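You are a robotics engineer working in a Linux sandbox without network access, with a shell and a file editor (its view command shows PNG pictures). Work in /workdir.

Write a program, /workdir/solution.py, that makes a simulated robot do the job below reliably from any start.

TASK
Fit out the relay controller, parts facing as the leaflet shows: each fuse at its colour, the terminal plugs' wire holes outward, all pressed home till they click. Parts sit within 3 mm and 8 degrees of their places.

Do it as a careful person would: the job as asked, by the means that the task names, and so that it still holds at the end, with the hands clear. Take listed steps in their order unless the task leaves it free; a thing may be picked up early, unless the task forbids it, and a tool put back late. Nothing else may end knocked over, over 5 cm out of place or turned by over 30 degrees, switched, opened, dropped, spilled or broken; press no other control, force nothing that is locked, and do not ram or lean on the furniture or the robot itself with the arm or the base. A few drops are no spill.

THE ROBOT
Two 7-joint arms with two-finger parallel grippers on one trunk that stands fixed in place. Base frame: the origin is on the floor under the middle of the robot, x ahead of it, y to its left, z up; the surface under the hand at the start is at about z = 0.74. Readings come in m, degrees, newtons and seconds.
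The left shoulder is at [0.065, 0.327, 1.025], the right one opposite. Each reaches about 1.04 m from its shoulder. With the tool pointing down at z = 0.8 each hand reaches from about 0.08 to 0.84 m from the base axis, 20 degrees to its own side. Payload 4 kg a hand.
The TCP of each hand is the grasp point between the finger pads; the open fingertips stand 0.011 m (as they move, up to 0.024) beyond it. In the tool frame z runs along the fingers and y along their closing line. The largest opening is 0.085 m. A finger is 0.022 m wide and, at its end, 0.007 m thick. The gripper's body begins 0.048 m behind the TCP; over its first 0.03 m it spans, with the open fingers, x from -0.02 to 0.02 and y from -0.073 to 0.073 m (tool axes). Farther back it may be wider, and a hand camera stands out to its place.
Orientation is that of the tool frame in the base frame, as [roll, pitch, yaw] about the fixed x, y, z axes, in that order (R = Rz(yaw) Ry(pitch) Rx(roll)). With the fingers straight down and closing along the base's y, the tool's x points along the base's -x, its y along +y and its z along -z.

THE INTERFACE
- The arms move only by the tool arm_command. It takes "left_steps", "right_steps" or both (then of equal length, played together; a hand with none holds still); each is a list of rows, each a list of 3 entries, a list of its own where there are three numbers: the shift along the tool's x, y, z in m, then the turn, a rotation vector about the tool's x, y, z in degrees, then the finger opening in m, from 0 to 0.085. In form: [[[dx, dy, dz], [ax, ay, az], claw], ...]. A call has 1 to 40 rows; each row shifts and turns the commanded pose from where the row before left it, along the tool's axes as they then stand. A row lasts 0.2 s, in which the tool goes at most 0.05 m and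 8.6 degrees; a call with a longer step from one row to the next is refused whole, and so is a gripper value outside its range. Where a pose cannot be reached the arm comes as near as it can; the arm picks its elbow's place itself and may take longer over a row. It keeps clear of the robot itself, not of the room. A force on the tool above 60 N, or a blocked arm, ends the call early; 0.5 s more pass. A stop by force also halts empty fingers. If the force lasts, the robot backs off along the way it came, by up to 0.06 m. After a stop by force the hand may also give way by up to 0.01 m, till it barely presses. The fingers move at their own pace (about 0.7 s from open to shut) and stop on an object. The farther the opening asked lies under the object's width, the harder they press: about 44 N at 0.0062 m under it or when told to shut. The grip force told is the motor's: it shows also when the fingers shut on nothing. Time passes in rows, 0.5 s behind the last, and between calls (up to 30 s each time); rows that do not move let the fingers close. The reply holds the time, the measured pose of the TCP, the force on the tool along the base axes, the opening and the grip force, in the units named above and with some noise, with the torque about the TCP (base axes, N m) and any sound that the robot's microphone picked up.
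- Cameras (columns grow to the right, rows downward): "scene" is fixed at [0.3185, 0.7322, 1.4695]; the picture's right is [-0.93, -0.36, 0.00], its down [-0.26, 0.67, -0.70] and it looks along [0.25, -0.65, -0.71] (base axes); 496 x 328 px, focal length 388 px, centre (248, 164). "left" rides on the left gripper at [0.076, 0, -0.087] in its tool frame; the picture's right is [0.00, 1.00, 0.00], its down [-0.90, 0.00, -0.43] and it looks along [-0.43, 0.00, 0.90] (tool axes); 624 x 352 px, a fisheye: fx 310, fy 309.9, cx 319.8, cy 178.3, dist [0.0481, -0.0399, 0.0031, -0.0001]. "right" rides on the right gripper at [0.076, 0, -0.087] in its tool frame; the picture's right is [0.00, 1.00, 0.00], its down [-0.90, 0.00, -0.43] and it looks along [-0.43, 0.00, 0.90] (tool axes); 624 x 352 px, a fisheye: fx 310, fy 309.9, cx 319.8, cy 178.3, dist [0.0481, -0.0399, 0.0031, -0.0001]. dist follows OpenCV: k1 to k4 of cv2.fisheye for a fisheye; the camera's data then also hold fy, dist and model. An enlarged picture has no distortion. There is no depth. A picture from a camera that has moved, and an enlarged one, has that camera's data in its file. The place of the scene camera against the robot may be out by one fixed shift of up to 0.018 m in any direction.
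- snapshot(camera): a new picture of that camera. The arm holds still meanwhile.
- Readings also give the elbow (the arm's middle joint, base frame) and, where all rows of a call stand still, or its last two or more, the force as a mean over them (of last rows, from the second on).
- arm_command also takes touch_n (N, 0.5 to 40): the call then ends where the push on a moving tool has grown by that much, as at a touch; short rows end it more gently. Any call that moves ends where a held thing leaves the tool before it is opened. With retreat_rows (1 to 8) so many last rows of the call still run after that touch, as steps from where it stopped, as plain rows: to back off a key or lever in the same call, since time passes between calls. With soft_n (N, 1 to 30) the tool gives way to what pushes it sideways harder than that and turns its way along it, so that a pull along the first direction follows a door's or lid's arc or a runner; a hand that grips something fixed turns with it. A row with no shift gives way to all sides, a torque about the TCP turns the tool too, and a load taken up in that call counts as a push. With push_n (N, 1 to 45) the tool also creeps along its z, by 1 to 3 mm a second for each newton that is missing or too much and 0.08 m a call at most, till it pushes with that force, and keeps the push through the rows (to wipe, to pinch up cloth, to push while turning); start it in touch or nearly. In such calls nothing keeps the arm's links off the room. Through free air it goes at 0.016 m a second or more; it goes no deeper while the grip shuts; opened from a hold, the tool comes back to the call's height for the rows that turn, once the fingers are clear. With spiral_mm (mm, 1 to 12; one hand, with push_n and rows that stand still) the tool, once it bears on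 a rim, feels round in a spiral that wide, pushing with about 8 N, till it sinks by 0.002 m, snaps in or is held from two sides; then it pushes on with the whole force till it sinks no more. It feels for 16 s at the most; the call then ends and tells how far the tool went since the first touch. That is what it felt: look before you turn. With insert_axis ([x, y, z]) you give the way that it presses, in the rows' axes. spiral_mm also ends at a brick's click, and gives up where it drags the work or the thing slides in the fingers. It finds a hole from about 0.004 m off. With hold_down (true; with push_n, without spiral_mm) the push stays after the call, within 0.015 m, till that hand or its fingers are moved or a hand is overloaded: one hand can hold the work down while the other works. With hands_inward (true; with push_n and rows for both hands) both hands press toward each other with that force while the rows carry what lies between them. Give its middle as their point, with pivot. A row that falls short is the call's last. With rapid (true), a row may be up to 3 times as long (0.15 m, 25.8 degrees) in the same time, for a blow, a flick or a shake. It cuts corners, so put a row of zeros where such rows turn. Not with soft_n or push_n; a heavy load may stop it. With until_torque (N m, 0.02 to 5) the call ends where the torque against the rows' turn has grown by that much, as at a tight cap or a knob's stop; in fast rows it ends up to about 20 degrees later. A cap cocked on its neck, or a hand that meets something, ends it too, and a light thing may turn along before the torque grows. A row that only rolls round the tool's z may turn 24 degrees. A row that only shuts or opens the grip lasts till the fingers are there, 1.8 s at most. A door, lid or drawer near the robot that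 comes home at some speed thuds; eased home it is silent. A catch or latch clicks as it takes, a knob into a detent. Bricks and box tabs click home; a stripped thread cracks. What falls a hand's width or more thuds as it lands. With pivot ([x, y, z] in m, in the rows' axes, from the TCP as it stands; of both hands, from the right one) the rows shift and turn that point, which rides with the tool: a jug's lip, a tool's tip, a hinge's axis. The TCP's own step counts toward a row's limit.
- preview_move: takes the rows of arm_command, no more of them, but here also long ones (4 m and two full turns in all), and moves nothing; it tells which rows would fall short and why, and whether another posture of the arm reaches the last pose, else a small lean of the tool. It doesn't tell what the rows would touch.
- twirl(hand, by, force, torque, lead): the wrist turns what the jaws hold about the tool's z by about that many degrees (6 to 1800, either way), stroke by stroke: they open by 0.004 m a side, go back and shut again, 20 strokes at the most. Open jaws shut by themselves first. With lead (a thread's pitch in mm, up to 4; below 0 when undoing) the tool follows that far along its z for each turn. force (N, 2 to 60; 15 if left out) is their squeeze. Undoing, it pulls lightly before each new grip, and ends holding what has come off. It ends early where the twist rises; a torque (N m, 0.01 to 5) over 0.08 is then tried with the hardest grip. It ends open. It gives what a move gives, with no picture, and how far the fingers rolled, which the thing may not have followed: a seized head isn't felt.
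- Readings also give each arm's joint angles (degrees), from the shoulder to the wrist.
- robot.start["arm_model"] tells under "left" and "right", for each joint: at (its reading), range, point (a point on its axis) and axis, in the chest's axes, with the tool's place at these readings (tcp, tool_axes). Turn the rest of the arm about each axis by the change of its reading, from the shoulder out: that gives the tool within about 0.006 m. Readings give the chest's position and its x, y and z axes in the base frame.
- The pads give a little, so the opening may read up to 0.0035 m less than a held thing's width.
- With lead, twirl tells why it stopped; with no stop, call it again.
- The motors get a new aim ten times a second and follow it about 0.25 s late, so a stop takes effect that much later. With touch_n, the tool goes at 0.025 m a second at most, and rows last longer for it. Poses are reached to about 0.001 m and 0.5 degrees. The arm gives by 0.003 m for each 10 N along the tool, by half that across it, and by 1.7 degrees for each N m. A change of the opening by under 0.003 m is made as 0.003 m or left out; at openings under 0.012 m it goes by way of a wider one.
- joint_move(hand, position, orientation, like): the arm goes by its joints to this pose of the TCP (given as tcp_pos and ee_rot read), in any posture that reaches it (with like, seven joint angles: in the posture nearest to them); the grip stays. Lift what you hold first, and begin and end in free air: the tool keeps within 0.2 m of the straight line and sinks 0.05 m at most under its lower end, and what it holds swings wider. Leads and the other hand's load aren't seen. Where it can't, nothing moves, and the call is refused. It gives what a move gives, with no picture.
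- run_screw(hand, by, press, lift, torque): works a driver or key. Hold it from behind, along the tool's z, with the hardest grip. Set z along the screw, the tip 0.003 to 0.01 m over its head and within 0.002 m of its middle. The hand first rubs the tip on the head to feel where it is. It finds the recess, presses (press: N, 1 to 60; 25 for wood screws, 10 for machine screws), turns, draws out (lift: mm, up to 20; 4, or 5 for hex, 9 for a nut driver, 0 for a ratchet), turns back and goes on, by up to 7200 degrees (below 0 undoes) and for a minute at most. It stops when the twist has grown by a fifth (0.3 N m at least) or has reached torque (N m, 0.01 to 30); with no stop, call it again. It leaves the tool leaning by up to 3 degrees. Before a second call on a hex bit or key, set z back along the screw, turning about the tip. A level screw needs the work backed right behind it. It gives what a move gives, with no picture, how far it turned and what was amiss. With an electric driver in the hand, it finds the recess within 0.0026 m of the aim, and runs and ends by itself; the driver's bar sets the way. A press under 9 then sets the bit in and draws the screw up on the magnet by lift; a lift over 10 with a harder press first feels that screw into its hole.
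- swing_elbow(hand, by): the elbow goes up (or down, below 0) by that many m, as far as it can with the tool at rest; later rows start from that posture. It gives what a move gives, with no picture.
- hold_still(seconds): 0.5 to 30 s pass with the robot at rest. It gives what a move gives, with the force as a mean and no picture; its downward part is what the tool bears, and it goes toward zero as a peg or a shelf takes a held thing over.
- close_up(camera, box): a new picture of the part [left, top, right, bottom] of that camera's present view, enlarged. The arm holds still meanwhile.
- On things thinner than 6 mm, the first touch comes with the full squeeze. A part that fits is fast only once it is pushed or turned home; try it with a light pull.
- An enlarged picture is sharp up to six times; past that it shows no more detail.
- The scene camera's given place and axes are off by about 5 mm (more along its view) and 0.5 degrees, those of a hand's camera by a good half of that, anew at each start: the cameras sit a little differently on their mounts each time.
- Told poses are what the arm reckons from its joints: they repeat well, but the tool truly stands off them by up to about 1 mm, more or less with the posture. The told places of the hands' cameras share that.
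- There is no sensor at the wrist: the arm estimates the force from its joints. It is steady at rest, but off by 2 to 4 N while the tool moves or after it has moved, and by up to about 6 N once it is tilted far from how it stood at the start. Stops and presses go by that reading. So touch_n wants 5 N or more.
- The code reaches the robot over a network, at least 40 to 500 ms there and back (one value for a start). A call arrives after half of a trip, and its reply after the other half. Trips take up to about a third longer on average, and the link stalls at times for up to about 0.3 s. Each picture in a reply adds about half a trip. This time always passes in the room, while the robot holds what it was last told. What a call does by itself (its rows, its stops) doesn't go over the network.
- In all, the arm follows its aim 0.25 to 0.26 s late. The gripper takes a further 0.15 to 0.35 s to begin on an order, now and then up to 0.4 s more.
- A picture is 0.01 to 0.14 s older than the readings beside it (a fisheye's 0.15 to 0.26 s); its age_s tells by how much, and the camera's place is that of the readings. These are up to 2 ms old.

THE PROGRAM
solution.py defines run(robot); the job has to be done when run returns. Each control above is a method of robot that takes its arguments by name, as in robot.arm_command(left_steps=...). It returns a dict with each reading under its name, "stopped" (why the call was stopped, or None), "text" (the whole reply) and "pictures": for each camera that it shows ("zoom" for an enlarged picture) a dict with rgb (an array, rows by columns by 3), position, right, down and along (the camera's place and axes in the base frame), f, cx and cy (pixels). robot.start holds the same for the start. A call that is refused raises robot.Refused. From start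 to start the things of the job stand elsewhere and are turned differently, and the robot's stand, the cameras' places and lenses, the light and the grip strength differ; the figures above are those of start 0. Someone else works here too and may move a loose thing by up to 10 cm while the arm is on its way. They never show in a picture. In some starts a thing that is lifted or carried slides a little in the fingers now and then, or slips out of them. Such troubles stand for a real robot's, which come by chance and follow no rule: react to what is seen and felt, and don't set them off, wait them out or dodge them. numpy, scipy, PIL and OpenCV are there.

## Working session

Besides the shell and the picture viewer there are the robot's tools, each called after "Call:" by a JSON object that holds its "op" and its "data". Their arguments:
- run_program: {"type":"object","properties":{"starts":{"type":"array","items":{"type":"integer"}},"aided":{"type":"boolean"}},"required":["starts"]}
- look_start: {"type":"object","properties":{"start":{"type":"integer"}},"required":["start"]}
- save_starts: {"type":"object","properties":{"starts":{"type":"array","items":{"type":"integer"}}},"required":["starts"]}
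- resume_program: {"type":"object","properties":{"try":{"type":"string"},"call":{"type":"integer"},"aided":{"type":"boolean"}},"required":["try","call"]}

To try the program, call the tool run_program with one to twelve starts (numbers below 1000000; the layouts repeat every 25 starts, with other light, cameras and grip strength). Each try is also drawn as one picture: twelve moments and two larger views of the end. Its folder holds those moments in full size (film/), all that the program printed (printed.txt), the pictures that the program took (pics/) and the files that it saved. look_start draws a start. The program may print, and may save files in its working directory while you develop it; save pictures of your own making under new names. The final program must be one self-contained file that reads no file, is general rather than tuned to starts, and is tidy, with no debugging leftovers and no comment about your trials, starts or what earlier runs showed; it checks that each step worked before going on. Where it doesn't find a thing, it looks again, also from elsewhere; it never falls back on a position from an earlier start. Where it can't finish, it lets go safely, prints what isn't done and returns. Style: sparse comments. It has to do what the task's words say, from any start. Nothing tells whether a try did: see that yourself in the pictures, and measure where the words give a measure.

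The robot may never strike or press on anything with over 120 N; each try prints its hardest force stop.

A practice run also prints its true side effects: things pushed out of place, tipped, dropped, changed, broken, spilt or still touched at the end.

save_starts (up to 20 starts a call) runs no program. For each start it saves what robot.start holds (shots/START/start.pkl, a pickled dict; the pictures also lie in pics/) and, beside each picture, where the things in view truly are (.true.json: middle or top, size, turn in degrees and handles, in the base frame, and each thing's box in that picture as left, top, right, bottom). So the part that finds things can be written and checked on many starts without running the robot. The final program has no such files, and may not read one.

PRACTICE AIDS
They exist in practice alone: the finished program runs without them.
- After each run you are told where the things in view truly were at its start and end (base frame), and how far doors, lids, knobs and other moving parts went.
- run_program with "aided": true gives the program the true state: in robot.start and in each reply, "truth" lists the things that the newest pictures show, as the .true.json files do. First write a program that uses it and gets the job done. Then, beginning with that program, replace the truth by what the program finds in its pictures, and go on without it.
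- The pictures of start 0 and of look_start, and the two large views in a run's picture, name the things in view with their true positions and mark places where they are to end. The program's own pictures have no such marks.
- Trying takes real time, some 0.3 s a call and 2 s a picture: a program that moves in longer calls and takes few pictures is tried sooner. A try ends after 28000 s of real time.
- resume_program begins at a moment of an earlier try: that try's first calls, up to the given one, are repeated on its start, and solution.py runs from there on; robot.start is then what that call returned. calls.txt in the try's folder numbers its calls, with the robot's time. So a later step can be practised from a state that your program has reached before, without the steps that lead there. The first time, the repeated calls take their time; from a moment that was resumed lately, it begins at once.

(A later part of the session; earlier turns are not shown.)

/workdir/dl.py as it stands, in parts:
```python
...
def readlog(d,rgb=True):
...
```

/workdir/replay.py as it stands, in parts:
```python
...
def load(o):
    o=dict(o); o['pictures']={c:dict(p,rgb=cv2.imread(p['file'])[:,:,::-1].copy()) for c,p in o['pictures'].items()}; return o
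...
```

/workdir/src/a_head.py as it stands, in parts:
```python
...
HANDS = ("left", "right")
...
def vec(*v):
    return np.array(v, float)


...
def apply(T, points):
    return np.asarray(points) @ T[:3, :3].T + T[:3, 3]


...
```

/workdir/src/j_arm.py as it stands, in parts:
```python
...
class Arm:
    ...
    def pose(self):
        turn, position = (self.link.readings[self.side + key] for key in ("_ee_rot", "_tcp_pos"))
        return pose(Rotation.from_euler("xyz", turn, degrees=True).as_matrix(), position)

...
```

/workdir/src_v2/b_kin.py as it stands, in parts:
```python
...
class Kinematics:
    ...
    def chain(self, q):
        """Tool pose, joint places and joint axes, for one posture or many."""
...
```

```bash
cd /workdir && sed -n 301,560p src/k_job.py
```

```text
    def shove(self, part, move):
        arm, tool = self.arm, part.T @ move.grip
        self.failures.append((arm, tool))
        arm.grip(0)
        arm.slide(hover(tool))
        if arm.feel(tool, 8, 2 * MM, 5 * MM):
            arm.line(shifted(tool, move.shift), step=4 * MM, touch_n=9)
            share = np.linalg.norm((arm.pose - tool)[:2, 3]) / np.linalg.norm(move.shift)
            part.T, part.placed, part.misses = blend(part.T, move.end, share), False, 0
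        trace(" shoved", (arm.pose - tool)[:3, 3] / MM, move.shift / MM, vec(*self.link.readings[arm.side + "_force"]))  #DEV
        arm.line(hover(arm.pose), step=0.012)
        arm.open_wide()
        self.locate(part, [self.sight(part, 0.14)])

    def comes_away(self):
        arm = self.arm
        return arm.feel(shifted(arm.pose, 0.014 * EZ), 12, 3 * MM, 3 * MM)

    def let_go(self):
        arm = self.arm
        arm.relax()
        arm.grip(arm.opening + 6 * MM)
        arm.line(hover(arm.pose), step=0.012)

    def pick(self, part, move):
        self.grasp(part, move)
        tool = self.arm.pose
        if not self.comes_away():
            self.arm.line(tool, step=3 * MM)
            self.let_go()
            self.failures.append((self.arm, tool))
            part.tries += 5
            raise Trouble(f"the {part.name} does not come away")
        part.misses = 0
        self.arm.slide(shifted(tool, 0.095 * EZ))

    def put_down(self, part, T, known):
        """Lowers the part by touch to that pose; 'known' tells whether the pads have fixed how it sits in them."""
        arm = self.arm
        arm.go(shifted(T @ inv(arm.held), 0.095 * EZ), [T @ inv(arm.held)])
        if known:
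            self.check_hold(part, arm.look(apply(arm.pose @ arm.held, part.shape.middle), 0.09))
        tool = T @ inv(arm.held)
        arm.slide(shifted(tool, 0.05 * EZ))
        arm.feel(shifted(tool, -0.012 * EZ), 6, 0.0135)
        trace(" down", (arm.pose[:3, 3] - tool[:3, 3]) / MM)  #DEV
        if arm.pose[2, 3] - tool[2, 3] > (6 if known else 15) * MM:
            raise Trouble("something lies in the way")
        part.T, part.placed = T, known
        self.let_go()

    def set_aside(self, part):
        """Puts the held part on a bare spot, the same way up; at worst, down where it is."""
        arm, solids = self.arm, self.solids(part)
        now = arm.pose @ arm.held
        poses = [stance.T for stance in table_stances(part.kind, [now[2, :3]], free_spots(solids, now[:3, 3], 3), solids)]
        for T in sorted(poses, key=lambda T: arm.strain(T @ inv(arm.held)) + gap(T, now)[1] / 90)[:6]:
            if arm.held is not None:
                with suppress(Trouble):
                    arm.rise()
                    self.put_down(part, T, False)
                    return
        if arm.held is not None:
            arm.feel(shifted(arm.pose, -0.3 * EZ), 7, 0)
            self.let_go()
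        self.loose.remove(part)

    # ------------------------------------------------------------ fitting

    def feel_in(self, aim, doubt):
        """Pecks about the aim on the socket's rim till the tenon sinks in; gives the pose of that touch and the rim's height."""
        arm, clicks, across = self.arm, self.link.clicks, level(aim[:3, 1])
        axes = np.array([np.cross(across, EZ), across, EZ])
        spots = grid(np.arange(-28, 29), np.arange(-14, 15)) * 0.25 * MM
        sight = axes @ aim[:3, :3] @ (arm.mount - arm.held)[:3, 3]
        unexplored, rims, rim, way_up = np.ones(spots.shape[:2]), [], RIM, []
        for _ in range(14):
            # A part that sits higher in the fingers than it looked also sits nearer to the camera.
            centre = 0.7 * np.clip(rim - RIM, -3 * MM, 3 * MM) * sight[:2] / sight[2]
            belief = unexplored * (1 + (((spots - centre) / (doubt, 0.8 * MM)) ** 2).sum(-1) / 4) ** -3
            spot = spots.reshape(-1, 2)[ndimage.uniform_filter(belief, 7).argmax()] @ axes[:2]
            arm.slide(*way_up, shifted(aim, spot + (max(rims, default=MM) + 2.5 * MM) * EZ), step=0.01)
            arm.line(shifted(aim, spot - 0.015 * EZ), step=1.5 * MM, touch_n=6)
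            touch = arm.pose
            touch[2, 3] -= arm.bear(5, touch)
            for force in (12, 16, 20, 24):
                sunk = arm.bear(force, touch)
                off = axes @ (arm.pose - aim)[:3, 3]
                trace("  peck", force, off / MM, sunk / MM)  #DEV
                if self.link.clicks > clicks or sunk > 1.2 * MM and rim - off[2] > 2.5 * MM:
                    return touch, rim
                if sunk < 0.4 * MM and (rim - off[2] < MM or force > 16):
                    break
            unexplored *= 1 - 0.85 * np.exp(-(np.linalg.norm(spots - off[:2], axis=-1) / MM) ** 4)
            rims.append(off[2])
            rim, way_up = np.percentile(rims, 70), [shifted(touch, 2.5 * MM * EZ)]
            if sunk > 1.2 * MM or abs(off[2]) > 5 * MM and len(rims) > 2:
                break
        raise Trouble("the part does not enter its socket")

    def push(self, touch, clicks, weak=False):
        """Bears down ever harder till there is a click; tells whether there was."""
        for force in (17, 21) if weak else (20, 25, 30, 36):
            if self.link.clicks == clicks and touch[2, 3] - self.arm.pose[2, 3] < 12 * MM:
                self.arm.bear(force, touch)
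        self.arm.relax()
        trace(" PUSHED", self.link.clicks - clicks, (touch - self.arm.pose)[2, 3] / MM)  #DEV
        return self.link.clicks > clicks

    def insert(self, part, move, place):
        """Sets the held part into its socket and pushes; one that does not click is left standing there to be taken anew."""
        arm, entry, clicks = self.arm, part.kind.entry, self.link.clicks
        on_board = inv(self.board.T) @ move.goal.T

        def tool(height):
            return shifted(self.board.T @ on_board @ inv(arm.held), height * EZ)
        arm.go(tool(0.08), [tool(0)])
        views, slid = [], 0
        for up, field in ((0.035, 0.18), (0.005, 0.12)):
            if views:
                arm.slide(tool(0.05), tool(entry + 0.012))
            views.append(arm.look(apply(self.board.T, on_board[:3, 3] + up * EZ), field))
            slid += self.check_hold(part, views[-1])
            self.refit_board(views, part)
        touch, rim = self.feel_in(tool(entry), min(0.8 * MM + slid / 6, 2 * MM))
        home = self.board.T @ on_board
        if self.push(touch, clicks, move.weak):
            self.finish(part, place, home)
            return
        self.check_hold(part, arm.look(home[:3, 3] + 0.01 * EZ, 0.09))
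        height = (arm.pose @ arm.held - home)[2, 3] - rim
        trace(" started", height / MM, tilt_of(arm.pose @ arm.held))  #DEV
        if height > entry - 2 * MM or tilt_of(arm.pose @ arm.held) > 10:
            raise Trouble(f"the {part.name} does not stand in its socket")
        part.T, part.started = shifted(home, max(height, 3 * MM) * EZ), place
        self.let_go()

    def press(self, part, place):
        """Takes a part that stands in its socket anew, squarely, and pushes it home; if it stays loose, draws it out."""
        part.started, clicks = None, self.link.clicks
        cloud, height = cloud_about(part.middle, self.solids(part)), (part.T - self.board.T @ place.T)[2, 3]
        seat = Stance(part.kind, shifted(part.T, -height * EZ), cloud, True)
        move = best_move(Stance(part.kind, part.T, cloud, True), [(seat, 0)], self.arms, self.surcharge(part, False))
        if move is None:
            raise Trouble(f"no way to press the {part.name}")
        arm, tool = self.use(move.arm), part.T @ move.grip
        trace(part.name, "press", arm.side, f"lean {lean_of(tool):.0f} w {move.width / MM:.0f} cost {move.cost:.1f}")  #DEV
        arm.open_wide()
        arm.go(shifted(hover(tool), 0.03 * EZ), [tool])
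        arm.slide(hover(tool))
        if not self.shown_on_board(part):
            raise Trouble(f"the {part.name} does not stand in its socket")
        self.grasp(part, move)
        if not self.push(arm.pose, clicks):
            stand = arm.pose
            if self.comes_away():
                raise Trouble(f"the {part.name} does not click")
            arm.line(stand, step=3 * MM)
        self.finish(part, place, shifted(part.T, -height * EZ))

    def finish(self, part, place, home):
        part.T = home
        self.let_go()
        if not self.shown_on_board(part):
            raise Trouble(f"the {part.name} does not show in its socket")
        trace(" HOME", part.name)  #DEV
        place.filled = True
        self.loose.remove(part)

    # ------------------------------------------------------------ the whole

    def carry(self, part, place):
        """Makes one move with the part toward its place, or with no place aside."""
        if part.started:
            self.press(part, place)
        elif isinstance(move := self.approach(part, place), Shove):
            self.shove(part, move)
        elif move:
            self.pick(part, move)
            if move.goal.seat:
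                self.insert(part, move, place)
            else:
                self.put_down(part, move.goal.T, not move.rough)

    def attempt(self, part, place):
        part.tries, part.misses = part.tries + 1, part.misses + 1
        missing, origin = len(self.missing()), part.middle
        try:
            self.carry(part, place)
            self.arm.rise()
            return
        except (Trouble, ValueError) as trouble:
            trace("TROUBLE", type(trouble).__name__, trouble)  #DEV
            if isinstance(trouble, ValueError): import traceback; trace(traceback.format_exc())  #DEV
            cause, scene = type(trouble), self.arm.pose[:3, 3]
        with suppress(Trouble):
            if cause is Slipped:
                self.loose.remove(part)
            elif self.arm.held is not None:
                self.set_aside(part)
            self.arm.rise()
        if cause is BoardMoved:
            self.survey()
        else:
            self.search([part.middle] if part in self.loose else [scene, origin], missing)

    def astray(self, part):
        on_board = bool(near([(self.board.T, BOARD)], part.middle, 0.01)) and part.middle[2] > TABLE + BOARD_HEIGHT
        return on_board and not part.started

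    def clear_board(self, place):
        """Takes off the board what lies on it and is not wanted yet."""
        while strays := [part for part in self.loose if part.name != place.name and self.astray(part)
                         and part.tries < 4 and self.removals[part.name] < 4]:
            self.removals[strays[0].name] += 1
            self.attempt(strays[0], None)

    def fill(self, place):
        for _ in range(16):
            mine = [part for part in self.loose if part.name == place.name and part.started in (None, place) and part.tries < 12]
            if place.filled or not mine:
                return
            part = min(mine, key=lambda p: (not p.started, p.tries // 5, not self.astray(p), not p.placed,
                                            -round(p.T[2, 2]), p.middle[0]))
            self.attempt(part, None if self.astray(part) and not part.flat else place)

    def undone(self):
        return [place.name for place in self.places if not place.filled] if self.places else ["all parts (no board found)"]

    def work(self):
        for _ in range(3):
            self.survey()
            self.removals.clear()
            for place in self.places:
                if not place.filled:
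                    self.clear_board(place)
                    self.fill(place)
            if not self.undone():
                return

    def withdraw(self):
        with suppress(Trouble):
            if self.arm.held is not None:
                self.arm.feel(shifted(self.arm.pose, -0.3 * EZ), 7, 0)
                self.let_go()
        for arm in (self.arm, self.arm.other):
            with suppress(Trouble):
                arm.park()


def run(robot):
    global JOB  #DEV
    job = Job(robot)
    JOB = job  #DEV
    try:
        job.work()
    finally:
        job.withdraw()
        print("Not fitted: " + ", ".join(job.undone()) if job.undone() else "All parts are fitted.")
```

```bash
cd /workdir && ls runs | tail -8; for d in runs/041*; do echo $d; grep -c REFUSED $d/trace.txt; done; grep -h REFUSED runs/041*/trace.txt | cut -c8-330 | sort | uniq -c | sort -rn | head -8; cat hooks.py rec.py
```

```text
037_start4
038_start4
039_start4
040_start4
041_start0
041_start1
041_start3
041_start6
runs/041_start0
17
runs/041_start1
20
runs/041_start3
14
runs/041_start6
12
     63 REFUSED joint_move it found no way there; nothing moved
def _hooks(path):
    import pickle
    f=open(path,'wb')
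    def put(job,part,**k):
        k.update(name=part.name,t=job.link.readings['time'],things=[(t.name if t.name!='rack' else RACKS.index(t.shape),t.T) for t in job.things(part)]); pickle.dump(k,f); f.flush()
    vi=View.__init__
    def init(self,picture,*a):
        vi(self,picture,*a); self.rec=dict(pic={x:y for x,y in picture.items() if x!='rgb'},args=[np.copy(x) for x in a],truth=JOB.link.robot.truth); JOB.last=self
    View.__init__=init
    ch,lo,sh,gr=Job.check_hold,Job.locate,Job.shown_on_board,Job.grasp
    def check_hold(job,part,view,*a):
        held=job.arm.held
        try: return ch(job,part,view,*a)
        finally: put(job,part,what='held',held=held,new=job.arm.held,view=view.rec)
    def locate(job,part,sights):
        T=part.T
        try: return lo(job,part,sights)
        finally: put(job,part,what='locate',T=T,new=part.T,placed=part.placed,views=[s.view.rec for s in sights])
    def shown(job,part,*a):
        try: return sh(job,part,*a)
        finally: put(job,part,what='shown',new=part.T,view=JOB.last.rec)
    def grasp(job,part,move):
        put(job,part,what='grasp',new=part.T,tips=move.tips,width=move.width,way=move.way,view=JOB.last.rec); return gr(job,part,move)
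    Job.check_hold,Job.locate,Job.shown_on_board,Job.grasp=check_hold,locate,shown,grasp


# DEV recorder
import pickle as _pickle
class _Rec:
    def __init__(s, robot):
        s._r = robot; s.start = robot.start; s.Refused = robot.Refused; s._f = open('log.pkl', 'wb'); s._n = 0; s._k = 0; s.truth = None
        s._put('start', {}, robot.start)
    def _put(s, name, k, o):
        if isinstance(o, dict):
            o = dict(o); o['pictures'] = {c: {a: b for a, b in p.items() if a != 'rgb'} for c, p in o.get('pictures', {}).items()}
        _pickle.dump((name, k, o), s._f); s._f.flush()
    def __getattr__(s, name):
        def call(**k):
            s._n += 1
            try: o = getattr(s._r, name)(**k)
            except s.Refused as e:
                s._put(name, k, str(e)); raise
            for p in o.get('pictures', {}).values(): p['k'] = s._k; s._k += 1
            s.truth = o.get('truth') or getattr(s, '__dict__').get('truth')
            s._put(name, k, o); return o
        return call
_run = run
def run(robot):
    _hooks('fits.pkl'); _run(_Rec(robot))
```

```bash
cd /workdir && python3 - <<'E'
import pickle, numpy as np
s=pickle.load(open('shots/0/start.pkl','rb'))
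for side in ('left','right'):
    m=s['arm_model'][side]
    print(side)
    for k in ('at','range','point','axis'): print(' ',k,np.round(m[k],3).tolist())
E
cat dl.py | head -60
```

```text
left
  at [119.33, -40.89, 76.05, 96.05, 39.67, 94.33, 136.07]
  range [[-175.0, 175.0], [-126.0, 126.0], [-175.0, 175.0], [2.0, 145.0], [-175.0, 175.0], [-117.0, 117.0], [-175.0, 175.0]]
  point [[0.06, 0.33, -0.128], [0.065, 0.327, 0.0], [0.138, 0.444, 0.159], [0.202, 0.561, 0.322], [0.348, 0.414, 0.342], [0.424, 0.34, 0.35], [0.424, 0.34, 0.183]]
  axis [[0.0, 0.0, -1.0], [0.872, -0.49, 0.0], [0.321, 0.571, 0.756], [0.57, 0.522, -0.635], [0.719, -0.691, 0.077], [0.693, 0.721, 0.001], [0.002, -0.0, -1.0]]
right
  at [4.07, 33.27, -36.1, 70.37, 19.07, 82.08, 141.89]
  range [[-175.0, 175.0], [-126.0, 126.0], [-175.0, 175.0], [2.0, 145.0], [-175.0, 175.0], [-117.0, 117.0], [-175.0, 175.0]]
  point [[0.06, -0.33, -0.128], [0.06, -0.335, 0.0], [0.176, -0.334, 0.176], [0.288, -0.32, 0.354], [0.446, -0.188, 0.327], [0.529, -0.123, 0.313], [0.529, -0.123, 0.146]]
  axis [[0.0, 0.0, 1.0], [-0.071, 0.998, 0.0], [-0.547, -0.039, -0.836], [-0.549, 0.771, 0.323], [-0.779, -0.612, 0.137], [-0.618, 0.786, -0.0], [-0.001, -0.0, 1.0]]
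import glob,pickle,sys,json,time,os
def source(*names):
    for f in names: exec(compile(open(f'/workdir/src/{f}.py').read(),f,'exec'),globals())
source(*sorted(os.path.basename(f)[:-3] for f in glob.glob('/workdir/src/*.py')))
np.set_printoptions(precision=2,suppress=True,linewidth=170)
def readlog(d,rgb=True):
    f=open(d+'/log.pkl','rb'); L=[]
    while True:
        try: L.append(pickle.load(f))
        except EOFError: break
    files=[x for x in sorted(glob.glob(d+'/pics/*.png'),key=lambda x:int(os.path.basename(x).split('_')[0])) if not os.path.basename(x).startswith('000')]
    k=0
    for i,(name,kw,o) in enumerate(L):
        if not isinstance(o,dict): continue
        for c,p in o['pictures'].items():
            if i==0: p['file']=f'{d}/pics/000_{c}.png'
            else: p['file']=files[k] if k<len(files) else None; k+=1
            if rgb and p['file'] and os.path.exists(p['file']): p['rgb']=cv2.imread(p['file'])[:,:,::-1].copy()
    return L
def tcp(o,h): return pose(Rotation.from_euler('xyz',o[h+'_ee_rot'],degrees=True).as_matrix(),o[h+'_tcp_pos'])
def survey(s):
    L=readlog(glob.glob(f'/workdir/runs/01[12]_start{s}')[0]); own={'left':[],'right':[]}; tiles=[]; snaps=[]; last=None
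    for name,kw,o in L:
        if not isinstance(o,dict): print('refused',s,name,o); continue
        if 'left_tcp_pos' in o: last=o
        if name in('close_up','snapshot'):
            p=list(o['pictures'].values())[0]; h=kw['camera']; p.update(hand=h,tool=tcp(last,h),w=last[h+'_gripper_width'])
            (snaps if name=='snapshot' else own[h] if kw['box'][1]==130 else tiles).append(p)
    truth=json.load(open(f'/workdir/shots/{s%25}/pics/000_scene.true.json'))['things']
    return dict(own=own,tiles=tiles,snaps=snaps,truth=truth,start=L[0][2])
def sheet(ims,out,cols=3,s=1.0):
    ims=[cv2.resize(i,None,fx=s,fy=s,interpolation=cv2.INTER_AREA) for i in ims]
    h=max(i.shape[0] for i in ims); w=max(i.shape[1] for i in ims)
    M=np.zeros((h*-(-len(ims)//cols),w*cols,3),np.uint8)
    for k,i in enumerate(ims): M[k//cols*h:k//cols*h+i.shape[0],k%cols*w:k%cols*w+i.shape[1]]=i if i.ndim==3 else i[...,None]
    cv2.imwrite(out,M[:,:,::-1])
def label(im,t,at=(4,16),col=(255,255,0),s=0.55):
    im=np.ascontiguousarray(im); cv2.putText(im,str(t),(int(at[0]),int(at[1])),0,s,col,1,cv2.LINE_AA); return im
def views(s,D=None):
    D=D or survey(s); C=pickle.load(open('/workdir/calib.pkl','rb')); V=[]
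    for p in D['tiles']:
        v=View(p,*C[s,p['hand']],p['tool'],p['w']); v.hand=p['hand']; V.append(v)
    return V,D
def draw(view,shape,T,screens=(),im=None,col=(255,0,255),r=12):
    im=view.rgb.copy() if im is None else im
    e=Edges(shape,T,view,0.0005,screens,most=3000); within=max(0.35*MM,1.1/e.scale)
    for u,w in zip(view.project(apply(T,e.points)),e.weight/e.trust*np.exp(-(e.miss/within)**2)):
        cv2.circle(im,tuple((u*16).round().astype(int)),r,col if w>0.4 else (255,255,0),-1,cv2.LINE_AA,4)
    return im
def crop(view,im,P,half,size=200):
    u=view.project(vec(*P)); k=size/(2*half*view.scale(vec(*P)))
    return cv2.warpAffine(im,np.array([[k,0,size/2-k*u[0]],[0,k,size/2-k*u[1]]]),(size,size),flags=cv2.INTER_LINEAR)
def furn(s):
    F={**pickle.load(open('/workdir/furn_a.pkl','rb')),**pickle.load(open('/workdir/furn_b.pkl','rb'))}
    B,Lf,R=F[s]
    return [(B,BOARD),*((T,RACKS[k]) for T,k in R),(Lf@pose(p=-9*MM*EY)@LEAFLET_SLOPE,LEAFLET)]
def tname(n): return {'green terminal plug':'plug','white knob':'knob','orange relay':'relay'}.get(n, n if 'fuse' in n else n.split(' ',1)[1])
WANT=[n for n in PARTS for _ in range(4 if n in('plug','relay') else 1)]
def trace(*w): print('    ',*[np.round(x,2) if isinstance(x,(float,np.ndarray)) else x for x in w])
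def fits(run):
```

```bash
cd /workdir && cat > t34.py <<'E'
from dl import *
rows=[]
for d in sorted(glob.glob('runs/0[2-4]*')):
    if not os.path.exists(d+'/log.pkl'): continue
    L=readlog(d,False); last=L[0][2]
    if 'arm_model' not in last: continue
    st=last
    K={h:Kinematics(st['arm_model'][h],pose(np.array(st['chest axes']).T,st['chest position'])) for h in HANDS}
    for name,kw,o in L:
        if name=='joint_move':
            h=kw['hand']; oh='left' if h=='right' else 'right'
            q0=vec(*last[h+'_joint angles']); q1=vec(*kw['like'])
            rows.append(dict(d=d,t=last['time'],h=h,q0=q0,q1=q1,ok=isinstance(o,dict),K=K,qo=vec(*last[oh+'_joint angles']),why=None if isinstance(o,dict) else o,got=vec(*o[h+'_joint angles']) if isinstance(o,dict) else None))
        if isinstance(o,dict) and 'left_tcp_pos' in o: last=o
pickle.dump([{k:v for k,v in r.items() if k!='K'}|dict(P0=r['K'][r['h']].chain(r['q0'])[1],P1=r['K'][r['h']].chain(r['q1'])[1],T0=r['K'][r['h']].chain(r['q0'])[0],T1=r['K'][r['h']].chain(r['q1'])[0]) for r in rows],open('jm.pkl','wb'))
print(len(rows),sum(not r['ok'] for r in rows))
E
python3 t34.py; python3 - <<'E'
import pickle,numpy as np
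np.set_printoptions(precision=2,suppress=True,linewidth=200)
R=pickle.load(open('/workdir/jm.pkl','rb'))
bad=[r for r in R if not r['ok']]
small=[r for r in bad if np.abs(r['q0']-r['q1']).max()<60]
print(len(bad),len(small))
for r in small[:30]: print(r['d'][5:],r['h'][0],r['q0'].round().astype(int),r['q1'].round().astype(int),r['P1'][3],r['P1'][5],r['T1'][:3,3])
E
```

```text
1945 90
90 43
021_start1 r [-114   21 -119  121  -74  -82   -8] [-93  65 -76  98 -15 -83 -19] [ 0.03 -0.71  1.21] [ 0.33 -0.71  1.13] [ 0.37 -1.02  1.17]
021_start10 r [ 74  57 -19 118 -82 -85   9] [  88   40  -33  142 -109  -91   -3] [ 0.08 -0.06  1.35] [-0.04 -0.09  1.06] [ 0.25 -0.07  0.96]
021_start6 r [  78   35   60   88   27   91 -127] [  83   68    0   64   60   92 -136] [0.12 0.06 1.18] [0.14 0.29 0.98] [0.39 0.14 0.87]
021_start6 r [  80   43   40   83   38   91 -129] [  84   58   -1   72   60   94 -136] [0.1  0.02 1.25] [0.12 0.26 1.05] [0.37 0.12 0.94]
021_start6 r [  91   44   -3  101   53   92 -152] [  83   68    0   64   60   92 -136] [0.12 0.06 1.18] [0.14 0.29 0.98] [0.39 0.14 0.87]
021_start6 r [  91   44   -3  101   53   92 -152] [  83   68    0   64   60   92 -136] [0.12 0.06 1.18] [0.14 0.29 0.98] [0.39 0.14 0.87]
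021_start6 r [  84   34   42   82   23   55 -132] [  83   68    0   64   60   92 -136] [0.12 0.06 1.18] [0.14 0.29 0.98] [0.39 0.14 0.87]
021_start6 r [  84   34   42   82   22   55 -132] [  85   52   -1   78   59   95 -137] [0.1  0.   1.28] [0.11 0.24 1.08] [0.36 0.09 0.97]
021_start6 r [  58   34   51   86   31   95 -131] [  83   68    0   64   60   92 -136] [0.12 0.06 1.18] [0.14 0.29 0.98] [0.39 0.14 0.87]
041_start0 r [  75   54   21   73   38   92 -132] [  78   65  -11   59   57   99 -137] [0.14 0.04 1.2 ] [0.14 0.31 1.03] [0.35 0.15 0.88]
041_start0 r [  77   49   22   73   41   96 -132] [  78   65  -11   59   57   99 -137] [0.14 0.04 1.2 ] [0.14 0.31 1.03] [0.35 0.15 0.88]
041_start0 r [  78   57    7   66   48   97 -134] [  78   65  -11   59   57   99 -137] [0.14 0.04 1.2 ] [0.14 0.31 1.03] [0.35 0.15 0.88]
041_start0 r [  81   45   24   72   44  101 -131] [  78   65  -11   59   57   99 -137] [0.14 0.04 1.2 ] [0.14 0.31 1.03] [0.35 0.15 0.88]
041_start0 r [  81   55    8   66   50   99 -134] [  78   65  -11   59   57   99 -137] [0.14 0.04 1.2 ] [0.14 0.31 1.03] [0.35 0.15 0.88]
041_start0 r [  82   40  -15   96   48   97 -152] [  78   65  -11   59   57   99 -137] [0.14 0.04 1.2 ] [0.14 0.31 1.03] [0.35 0.15 0.88]
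041_start0 r [  82   40  -15   96   48   97 -152] [  80   52  -13   78   53   98 -144] [ 0.12 -0.    1.28] [0.08 0.24 1.09] [0.3  0.08 0.93]
041_start0 r [  82   46  -12   87   49   97 -148] [  80   52  -13   78   53   98 -144] [ 0.12 -0.    1.28] [0.08 0.24 1.09] [0.3  0.08 0.93]
041_start1 l [ 72  55 -21 120 -87 -84   9] [  87   37  -36  141 -116  -89   -2] [0.08 0.08 1.36] [-0.04  0.1   1.07] [0.25 0.1  0.96]
041_start1 l [ 72  55 -21 120 -87 -84   9] [  79   46  -28  131 -101  -87    3] [0.12 0.04 1.32] [0.   0.02 1.03] [0.29 0.03 0.9 ]
041_start1 l [ 77  50 -24 126 -94 -85   6] [  79   46  -28  131 -101  -87    3] [0.12 0.04 1.32] [0.   0.02 1.03] [0.29 0.03 0.9 ]
041_start1 l [ 70  54 -20 121 -84 -83   9] [  84   36  -35  143 -112  -88   -2] [0.09 0.09 1.37] [-0.03  0.1   1.07] [0.26 0.1  0.96]
041_start1 r [  88   53   17   95   42   71 -109] [  98   59   23   96   47   69 -144] [0.02 0.03 1.24] [0.12 0.17 0.98] [0.37 0.02 0.87]
041_start1 r [ 86  44  14  99  42  74 -96] [ 101   49   24  101   48   73 -141] [ 0.01 -0.02  1.3 ] [0.1  0.15 1.05] [ 0.35 -0.    0.94]
041_start1 r [  94   46   20  100   44   73 -118] [ 101   49   24  101   48   73 -141] [ 0.01 -0.02  1.3 ] [0.1  0.15 1.05] [ 0.35 -0.    0.94]
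041_start1 r [  88   50   15   96   42   73 -109] [  98   59   23   96   47   69 -144] [0.02 0.03 1.24] [0.12 0.17 0.98] [0.37 0.02 0.87]
041_start3 r [  96   30   75  101   26   76 -129] [ 111   58   24   93   58   60 -140] [-0.06  0.01  1.24] [-0.    0.18  0.99] [0.28 0.18 0.87]
041_start3 r [  96   30   75  101   26   76 -129] [ 103   44   49   97   42   68 -135] [-0.   -0.04  1.32] [0.2  0.13 1.15] [ 0.43 -0.04  1.05]
041_start3 r [  99   37   62   99   34   72 -132] [ 103   44   49   97   42   68 -135] [-0.   -0.04  1.32] [0.2  0.13 1.15] [ 0.43 -0.04  1.05]
041_start3 r [  92   36   78  103   20   76 -126] [ 114   48   24   99   58   63 -137] [-0.06 -0.04  1.3 ] [-0.01  0.15  1.06] [0.27 0.15 0.94]
041_start3 r [  92   36   78  103   20   76 -126] [ 103   42   51  101   39   69 -131] [ 0.   -0.05  1.33] [0.21 0.11 1.16] [ 0.42 -0.08  1.05]
```

```bash
cd /workdir && python3 - <<'E'
import pickle,numpy as np
np.set_printoptions(precision=2,suppress=True,linewidth=200)
R=pickle.load(open('/workdir/jm.pkl','rb'))
def feat(r):
    s=1 if r['h']=='left' else -1
    e=r['P1'][3]*[1,s,1]; w=r['P1'][5]*[1,s,1]
    return e,w
# accepted goals that are near the trunk
acc=[r for r in R if r['ok'] and np.abs(r['got']-r['q1']).max()<15]
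print(len(acc))
rows=[]
for r in R:
    e,w=feat(r)
    pts=np.linspace(e,w,6)
    dist=np.hypot(pts[:,0],pts[:,1]).min()
    rows.append((dist,r['ok'],r['h'][0],e,w,r['q1'].round().astype(int), None if not r['ok'] else int(np.abs(r['got']-r['q1']).max())))
rows.sort(key=lambda x:x[0])
last=None
for x in rows[:130]:
    key=(x[1],tuple(x[5]))
    if key==last: continue
    last=key
    print(f"{x[0]:.3f}",'ok ' if x[1] else 'REF',x[2],x[3],x[4],x[6])
E
```

```text
1852
0.017 REF r [0.01 0.02 1.3 ] [ 0.1  -0.15  1.05] None
0.019 REF l [0.12 0.04 1.32] [0.   0.02 1.03] None
0.020 REF r [-0.02  0.06  1.33] [ 0.13 -0.14  1.14] None
0.029 ok  l [0.13 0.04 1.32] [0.02 0.02 1.03] 0
0.035 REF r [ 0.02 -0.03  1.24] [ 0.12 -0.17  0.98] None
0.035 ok  r [0.13 0.07 1.35] [ 0.03 -0.    1.06] 1
0.035 REF r [-0.03  0.08  1.35] [ 0.15 -0.13  1.2 ] None
0.037 ok  l [0.14 0.09 1.36] [0.04 0.   1.07] 1
0.039 REF r [-0.    0.04  1.32] [ 0.2  -0.13  1.15] None
0.039 ok  l [0.14 0.02 1.3 ] [ 0.04 -0.01  1.  ] 1
0.048 REF r [0.   0.05 1.33] [ 0.21 -0.11  1.16] None
0.051 REF r [0.   0.07 1.35] [ 0.19 -0.11  1.18] None
0.053 ok  r [0.05 0.02 1.31] [ 0.13 -0.15  1.06] 1
0.053 REF r [-0.06  0.04  1.3 ] [-0.01 -0.15  1.06] None
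0.060 ok  r [0.07 0.04 1.33] [ 0.04 -0.14  1.08] 1
0.061 ok  r [0.17 0.01 1.28] [ 0.06 -0.02  0.99] 1
0.064 REF r [-0.06 -0.01  1.24] [-0.   -0.18  0.99] None
0.067 ok  r [0.26 0.01 1.21] [ 0.06 -0.03  0.98] 0
0.070 ok  r [ 0.06 -0.03  1.24] [ 0.05 -0.22  0.99] 1
0.071 ok  r [0.24 0.04 1.28] [ 0.06 -0.04  1.03] 0
0.073 ok  r [ 0.07 -0.03  1.24] [ 0.06 -0.22  0.99] 0
0.074 ok  l [0.17 0.11 1.37] [0.06 0.04 1.08] 0
0.080 ok  r [0.03 0.08 1.36] [ 0.28 -0.06  1.23] 0
0.081 ok  r [0.14 0.11 1.37] [0.05 0.06 1.07] 0
0.081 ok  r [0.18 0.06 1.33] [ 0.08 -0.03  1.05] 1
0.082 ok  r [ 0.08 -0.01  1.28] [ 0.17 -0.16  1.02] 1
0.083 REF r [0.08 0.06 1.35] [-0.04  0.09  1.06] None
0.083 ok  r [0.08 0.01 1.29] [ 0.16 -0.16  1.04] 0
0.083 ok  r [0.11 0.07 1.35] [ 0.04 -0.15  1.13] 1
0.084 ok  r [ 0.22 -0.01  1.21] [ 0.02 -0.08  0.98] 1
0.085 ok  r [0.02 0.08 1.36] [ 0.25 -0.07  1.22] 0
0.086 ok  r [0.25 0.04 1.27] [ 0.06 -0.06  1.03] 0
0.087 ok  l [0.15 0.   1.27] [ 0.04 -0.08  0.99] 0
0.089 ok  r [0.14 0.   1.28] [ 0.08 -0.04  0.98] 1
0.092 REF l [0.08 0.08 1.36] [-0.04  0.1   1.07] None
0.094 ok  l [0.19 0.07 1.33] [ 0.09 -0.01  1.04] 0
0.094 ok  r [ 0.14 -0.01  1.26] [ 0.03 -0.09  0.97] 1
0.094 ok  r [0.19 0.02 1.28] [ 0.08 -0.04  0.99] 0
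0.094 ok  r [0.28 0.03 1.22] [ 0.08 -0.04  0.99] 0
0.095 ok  r [0.09 0.04 1.33] [ 0.17 -0.14  1.08] 0
0.096 REF r [ 0.1  -0.    1.28] [ 0.11 -0.24  1.08] None
0.097 REF l [0.09 0.09 1.37] [-0.03  0.1   1.07] None
0.097 ok  l [0.09 0.09 1.37] [-0.03  0.1   1.07] 2
0.097 ok  l [0.16 0.01 1.27] [ 0.05 -0.08  0.99] 1
0.099 ok  r [-0.01  0.13  1.39] [ 0.22 -0.06  1.3 ] 0
0.100 ok  r [0.06 0.08 1.36] [0.36 0.05 1.26] 0
0.101 ok  r [0.11 0.03 1.32] [ 0.06 -0.2   1.11] 1
0.108 REF r [ 0.1  -0.02  1.25] [ 0.12 -0.26  1.05] None
0.108 ok  r [ 0.11 -0.01  1.27] [ 0.18 -0.24  1.07] 1
0.110 ok  r [0.2  0.02 1.27] [ 0.1  -0.05  0.98] 0
0.113 ok  r [0.11 0.01 1.29] [ 0.24 -0.21  1.11] 0
0.115 ok  r [0.19 0.08 1.33] [ 0.11 -0.01  1.04] 1
0.116 ok  r [0.14 0.06 1.34] [ 0.12 -0.    1.03] 0
0.117 ok  r [0.09 0.08 1.36] [0.15 0.38 1.43] 6
0.118 ok  r [0.11 0.04 1.32] [ 0.26 -0.21  1.19] 0
0.118 ok  r [0.09 0.08 1.36] [0.14 0.38 1.43] 5
0.120 REF r [0.12 0.   1.28] [ 0.08 -0.24  1.09] None
0.120 ok  r [0.12 0.01 1.3 ] [ 0.31 -0.17  1.13] 0
0.122 ok  l [0.22 0.03 1.27] [ 0.12 -0.03  0.97] 0
0.122 ok  r [ 0.12 -0.03  1.24] [ 0.22 -0.25  1.04] 1
0.122 ok  r [0.12 0.01 1.29] [ 0.31 -0.19  1.13] 0
0.125 ok  r [0.04 0.14 1.4 ] [ 0.21 -0.06  1.22] 0
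0.126 ok  r [ 0.13 -0.01  1.27] [ 0.2  -0.27  1.11] 1
0.127 ok  r [0.05 0.12 1.39] [0.34 0.04 1.29] 0
0.128 ok  r [0.12 0.05 1.33] [ 0.35 -0.12  1.19] 0
0.128 REF r [ 0.12 -0.06  1.18] [ 0.14 -0.29  0.98] None
0.128 ok  r [0.12 0.05 1.33] [ 0.35 -0.12  1.19] 0
0.132 ok  r [0.09 0.09 1.37] [ 0.32 -0.1   1.27] 0
0.133 ok  r [0.14 0.06 1.34] [ 0.11 -0.18  1.14] 0
0.135 ok  r [0.12 0.05 1.34] [ 0.2  -0.14  1.1 ] 1
0.136 ok  r [0.08 0.11 1.38] [0.34 0.12 1.21] 0
0.139 ok  r [0.14 0.03 1.31] [ 0.21 -0.15  1.07] 0
0.140 ok  r [0.14 0.02 1.3 ] [ 0.3  -0.2   1.15] 0
0.141 ok  r [ 0.14 -0.01  1.26] [ 0.32 -0.19  1.08] 0
0.141 ok  r [ 0.14 -0.01  1.25] [ 0.22 -0.27  1.08] 1
0.142 ok  r [0.13 0.06 1.34] [ 0.2  -0.14  1.11] 0
0.144 ok  r [ 0.18 -0.01  1.25] [ 0.08 -0.13  0.97] 0
0.144 ok  r [ 0.18 -0.01  1.25] [ 0.08 -0.13  0.97] 0
0.145 ok  r [0.13 0.06 1.34] [0.43 0.02 1.25] 0
0.145 ok  l [ 0.14 -0.02  1.25] [ 0.12 -0.24  1.03] 2
0.148 REF r [ 0.14 -0.04  1.2 ] [ 0.14 -0.31  1.03] None
```

```bash
cd /workdir && cat > t35.py <<'E'
from dl import *
R=pickle.load(open('/workdir/jm.pkl','rb'))
st=pickle.load(open('shots/0/start.pkl','rb'))
K={h:Kinematics(st['arm_model'][h],pose(np.array(st['chest axes']).T,st['chest position'])) for h in HANDS}
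def links(k,q):
    T,P,_=k.chain(q)
    base=vec(*P[0,:2],0.75)
    cam=apply(T,vec(0.076,0,-0.087))
    return dict(col=np.linspace(base,P[1],8),up=np.linspace(P[1],P[3],10),fore=np.linspace(P[3],P[5],10),hand=np.linspace(P[5],T[:3,3],8),cam=cam[None])
out=[]
for r in R:
    if r['ok'] and np.abs(r['got']-r['q1']).max()>15: continue
    oh='left' if r['h']=='right' else 'right'
    A=links(K[r['h']],r['q1']); B=links(K[oh],r['qo'])
    d={(a,b):np.linalg.norm(A[a][:,None]-B[b],axis=2).min() for a in A for b in B}
    k=min(d,key=d.get)
    out.append((d[k],r['ok'],k,r['h'][0],int(np.abs(r['q0']-r['q1']).max()),r['qo'].round().astype(int),r['q1'].round().astype(int)))
out.sort(key=lambda x:x[0]); seen=set(); n=0
for x in out:
    key=(x[1],tuple(x[6]))
    if key in seen: continue
    seen.add(key); n+=1
    if n<45 or not x[1]: print(f"{x[0]:.3f}",'ok ' if x[1] else 'REF',*x[2:])
E
python3 t35.py
```

```text
0.073 REF ('fore', 'up') r 18 [  63   17  114  115  -16   73 -123] [  80   52  -13   78   53   98 -144]
0.076 REF ('fore', 'up') r 18 [  63   17  114  115  -16   73 -123] [  78   65  -11   59   57   99 -137]
0.079 REF ('fore', 'up') r 66 [  62   17  114  115  -16   73 -123] [  84   58   -1   72   60   94 -136]
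0.083 REF ('fore', 'up') r 65 [  62   17  113  115  -16   73 -123] [  85   52   -1   78   59   95 -137]
0.088 REF ('fore', 'col') r 57 [  62   17  113  115  -16   73 -123] [  83   68    0   64   60   92 -136]
0.105 ok  ('fore', 'up') l 25 [  62   17  114  115  -17   73 -123] [  77   58  -12   79   66   98 -144]
0.105 ok  ('fore', 'col') l 9 [  62   17  114  115  -16   73 -123] [  77   67  -11   71   68   95 -145]
0.109 ok  ('fore', 'col') r 60 [ -96   42 -112  112   39   87  156] [  90   59    0   84   76   72 -141]
0.110 ok  ('fore', 'up') r 9 [  63   17  114  115  -16   73 -123] [  81   46  -14   87   50   97 -148]
0.121 ok  ('fore', 'up') r 17 [  63   17  114  115  -16   73 -123] [  80   55    6   66   50  100 -134]
0.127 ok  ('fore', 'up') r 172 [  62   17  113  115  -16   73 -123] [ 70  53 -12  68  46  84  50]
0.128 ok  ('fore', 'col') r 55 [  62   17  113  115  -16   73 -122] [  74   67  -11   69   76   90 -138]
0.128 ok  ('fore', 'col') r 55 [  62   17  114  115  -17   73 -122] [  74   66  -11   70   76   89 -138]
0.129 ok  ('fore', 'up') r 10 [  62   17  114  115  -16   73 -123] [  83   54   10   75   54   93 -134]
0.133 ok  ('cam', 'hand') r 70 [ -96   43 -112  112   39   88  155] [ 57  43 -23  94 -22   2  13]
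0.133 ok  ('cam', 'hand') r 86 [  62   17  114  115  -17   73 -122] [ 56  51 -17  90  -6 -11   5]
0.136 ok  ('hand', 'hand') l 72 [-102   34 -107  112 -147  -81  -14] [ 59  32 -12  96 -44   4  69]
0.137 ok  ('cam', 'hand') l 90 [-102   34 -107  112 -147  -81  -14] [ 54  54 -17  83  -8  -6   6]
0.146 ok  ('fore', 'up') r 16 [  63   17  114  115  -16   73 -123] [  78   57    5   66   49   97 -134]
0.151 REF ('fore', 'up') r 30 [  62   17  114  115  -17   73 -122] [ 112   39   54   96   45   75 -135]
0.153 REF ('hand', 'col') r 51 [  62   17  114  115  -17   73 -122] [ 111   58   24   93   58   60 -140]
0.153 ok  ('fore', 'up') r 183 [  63   17  114  115  -16   73 -123] [  81   40  -17   96   48   98 -153]
0.158 ok  ('fore', 'up') r 251 [  62   17  113  115  -16   73 -123] [  67   51  -13   71   49   79 -125]
0.158 ok  ('fore', 'up') r 71 [  62   17  114  115  -16   73 -123] [ 67  51 -13  71  49  79  55]
0.159 ok  ('fore', 'up') r 31 [  62   18  114  115  -17   73 -122] [ 61  49 -27  89  72  64  56]
0.159 ok  ('fore', 'up') r 32 [  62   17  113  115  -16   73 -122] [ 61  49 -27  88  72  64  56]
0.161 REF ('fore', 'up') r 16 [  62   17  114  115  -17   73 -122] [ 107   42   41   99   47   68 -133]
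0.163 ok  ('fore', 'up') r 15 [  62   17  113  115  -16   73 -123] [  82   59   15   70   52   92 -134]
0.170 ok  ('fore', 'up') r 8 [  62   17  113  115  -16   73 -123] [  66   40  -11   86   47   75 -127]
0.174 REF ('hand', 'up') r 107 [  62   17  114  115  -17   73 -122] [ 114   48   24   99   58   63 -137]
0.174 ok  ('fore', 'up') r 33 [  63   17  114  115  -16   73 -123] [  81   45   23   72   44  101 -132]
0.174 REF ('fore', 'col') r 137 [  62   18  114  115  -17   73 -122] [  98   59   23   96   47   69 -144]
0.177 REF ('fore', 'up') r 134 [  62   18  114  115  -17   73 -122] [ 101   49   24  101   48   73 -141]
0.177 ok  ('fore', 'up') r 171 [  62   17  113  115  -16   73 -123] [  90   44   -4  101   54   93 -152]
0.177 ok  ('fore', 'up') r 22 [  62   18  114  115  -17   73 -122] [  94   46   19  100   45   74 -119]
0.177 ok  ('fore', 'up') r 20 [  62   17  114  115  -16   73 -123] [  82   50   20   78   49   93 -132]
0.183 ok  ('fore', 'col') l 65 [  62   17  114  115  -17   73 -122] [  72   57  -12   92   93   73 -145]
0.184 ok  ('fore', 'up') r 34 [  62   18  114  115  -17   73 -122] [  87   50   15   96   43   73 -109]
0.186 ok  ('fore', 'up') r 44 [  62   18  114  115  -17   73 -122] [ 86  44  13  98  42  75 -96]
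0.186 ok  ('fore', 'up') l 26 [  62   17  113  115  -16   73 -123] [ 71  46 -14 100  78  61  42]
0.187 ok  ('fore', 'hand') r 83 [  62   18  114  115  -17   73 -122] [ 71  61  11  47  17 102  44]
0.188 REF ('fore', 'up') r 25 [  62   17  114  115  -17   73 -122] [ 103   44   49   97   42   68 -135]
0.189 ok  ('fore', 'up') r 34 [  62   18  114  115  -17   73 -122] [  87   53   16   95   43   71 -109]
0.189 ok  ('hand', 'col') r 183 [ -96   42 -112  112   39   88  155] [ 75  42 -15  90  56  62  60]
0.196 REF ('fore', 'up') r 8 [  62   17  114  115  -17   73 -122] [ 104   39   49  100   42   70 -132]
0.210 REF ('fore', 'up') r 27 [  62   17  114  115  -17   73 -122] [ 103   42   51  101   39   69 -131]
0.300 REF ('up', 'up') r 27 [  62   17  114  115  -17   73 -122] [  88   40  -33  142 -109  -91   -3]
0.308 REF ('hand', 'col') l 64 [-102   34 -107  112 -147  -81  -14] [ 46  36 -30 125 -48 -32 -19]
0.349 REF ('hand', 'col') l 14 [-102   34 -107  112 -147  -81  -14] [  79   46  -28  131 -101  -87    3]
0.376 REF ('fore', 'up') l 192 [  62   17  113  115  -16   73 -122] [ 31  42 -31 108  90  49  56]
0.379 REF ('fore', 'up') r 178 [  62   17  113  115  -16   73 -123] [ 39  40 -15  96  58  39  85]
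0.408 REF ('cam', 'hand') r 112 [  62   18  114  115  -17   73 -122] [ 28  49 -11  70  34 -35  90]
0.409 REF ('cam', 'hand') r 112 [  62   18  114  115  -17   73 -122] [ 28  49 -11  70  33 -35  90]
0.428 REF ('hand', 'col') l 28 [-102   34 -107  112 -147  -81  -14] [  87   37  -36  141 -116  -89   -2]
0.429 REF ('hand', 'col') l 28 [-102   34 -107  112 -147  -81  -14] [  84   36  -35  143 -112  -88   -2]
0.437 REF ('hand', 'hand') r 112 [ -96   43 -112  112   39   88  155] [ 27  42 -23  89  -1 -37 -86]
0.440 REF ('hand', 'hand') r 112 [ -96   42 -112  112   39   87  155] [ 27  42 -22  89  -1 -37 -85]
0.444 REF ('fore', 'col') r 200 [ -96   42 -112  112   39   88  155] [  30   43  -30  121  111   58 -147]
0.513 REF ('up', 'up') l 131 [  62   17  114  115  -16   73 -123] [ 20  47   0  75 144 -53  91]
0.555 REF ('hand', 'col') l 227 [  63   17  114  115  -16   72 -123] [-16  55 -25  98 -35  66 141]
0.561 REF ('cam', 'hand') r 208 [  62   17  114  115  -17   73 -122] [ -3  53 -25  84 -44  44 111]
0.570 REF ('up', 'up') r 144 [  62   18  114  115  -17   73 -122] [  8  47 -14  79 -26  49 -91]
0.640 REF ('col', 'up') r 59 [  62   17  113  115  -16   73 -123] [-93  65 -76  98 -15 -83 -19]
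0.642 REF ('col', 'up') r 152 [  62   17  113  115  -16   73 -123] [-72  50 -59  92  -2 -71 -19]
0.642 REF ('col', 'up') r 119 [  62   17  113  115  -16   73 -123] [-70  17 -42 131  45 -92 -29]
0.642 REF ('col', 'up') r 104 [  62   17  113  115  -16   73 -123] [-67  47 -57 126  30 -76 -41]
0.643 REF ('col', 'up') r 114 [  62   17  113  115  -16   73 -123] [-60  24 -42 112  42 -77 -31]
0.643 REF ('col', 'up') r 108 [  62   17  113  115  -16   73 -123] [-57  36 -55 117  34 -99   4]
0.643 REF ('col', 'up') r 105 [  62   17  113  115  -16   73 -123] [-52  36 -39 108  44 -81 -21]
0.644 REF ('col', 'up') r 133 [  62   17  114  115  -17   73 -122] [-36  30 -53 110 -15 -63 -42]
0.644 REF ('col', 'up') r 100 [  62   17  113  115  -16   73 -123] [ -46   43  -41  124   26 -112    0]
0.644 REF ('col', 'up') r 107 [  62   17  113  115  -16   73 -123] [-45  53 -50 103  34 -60   7]
0.644 REF ('col', 'up') r 97 [  62   17  113  115  -16   73 -123] [-43  38 -62 110  23 -82 -22]
0.644 REF ('col', 'up') r 94 [  62   17  113  115  -16   73 -123] [-42  55 -41 108  21 -79  -7]
```

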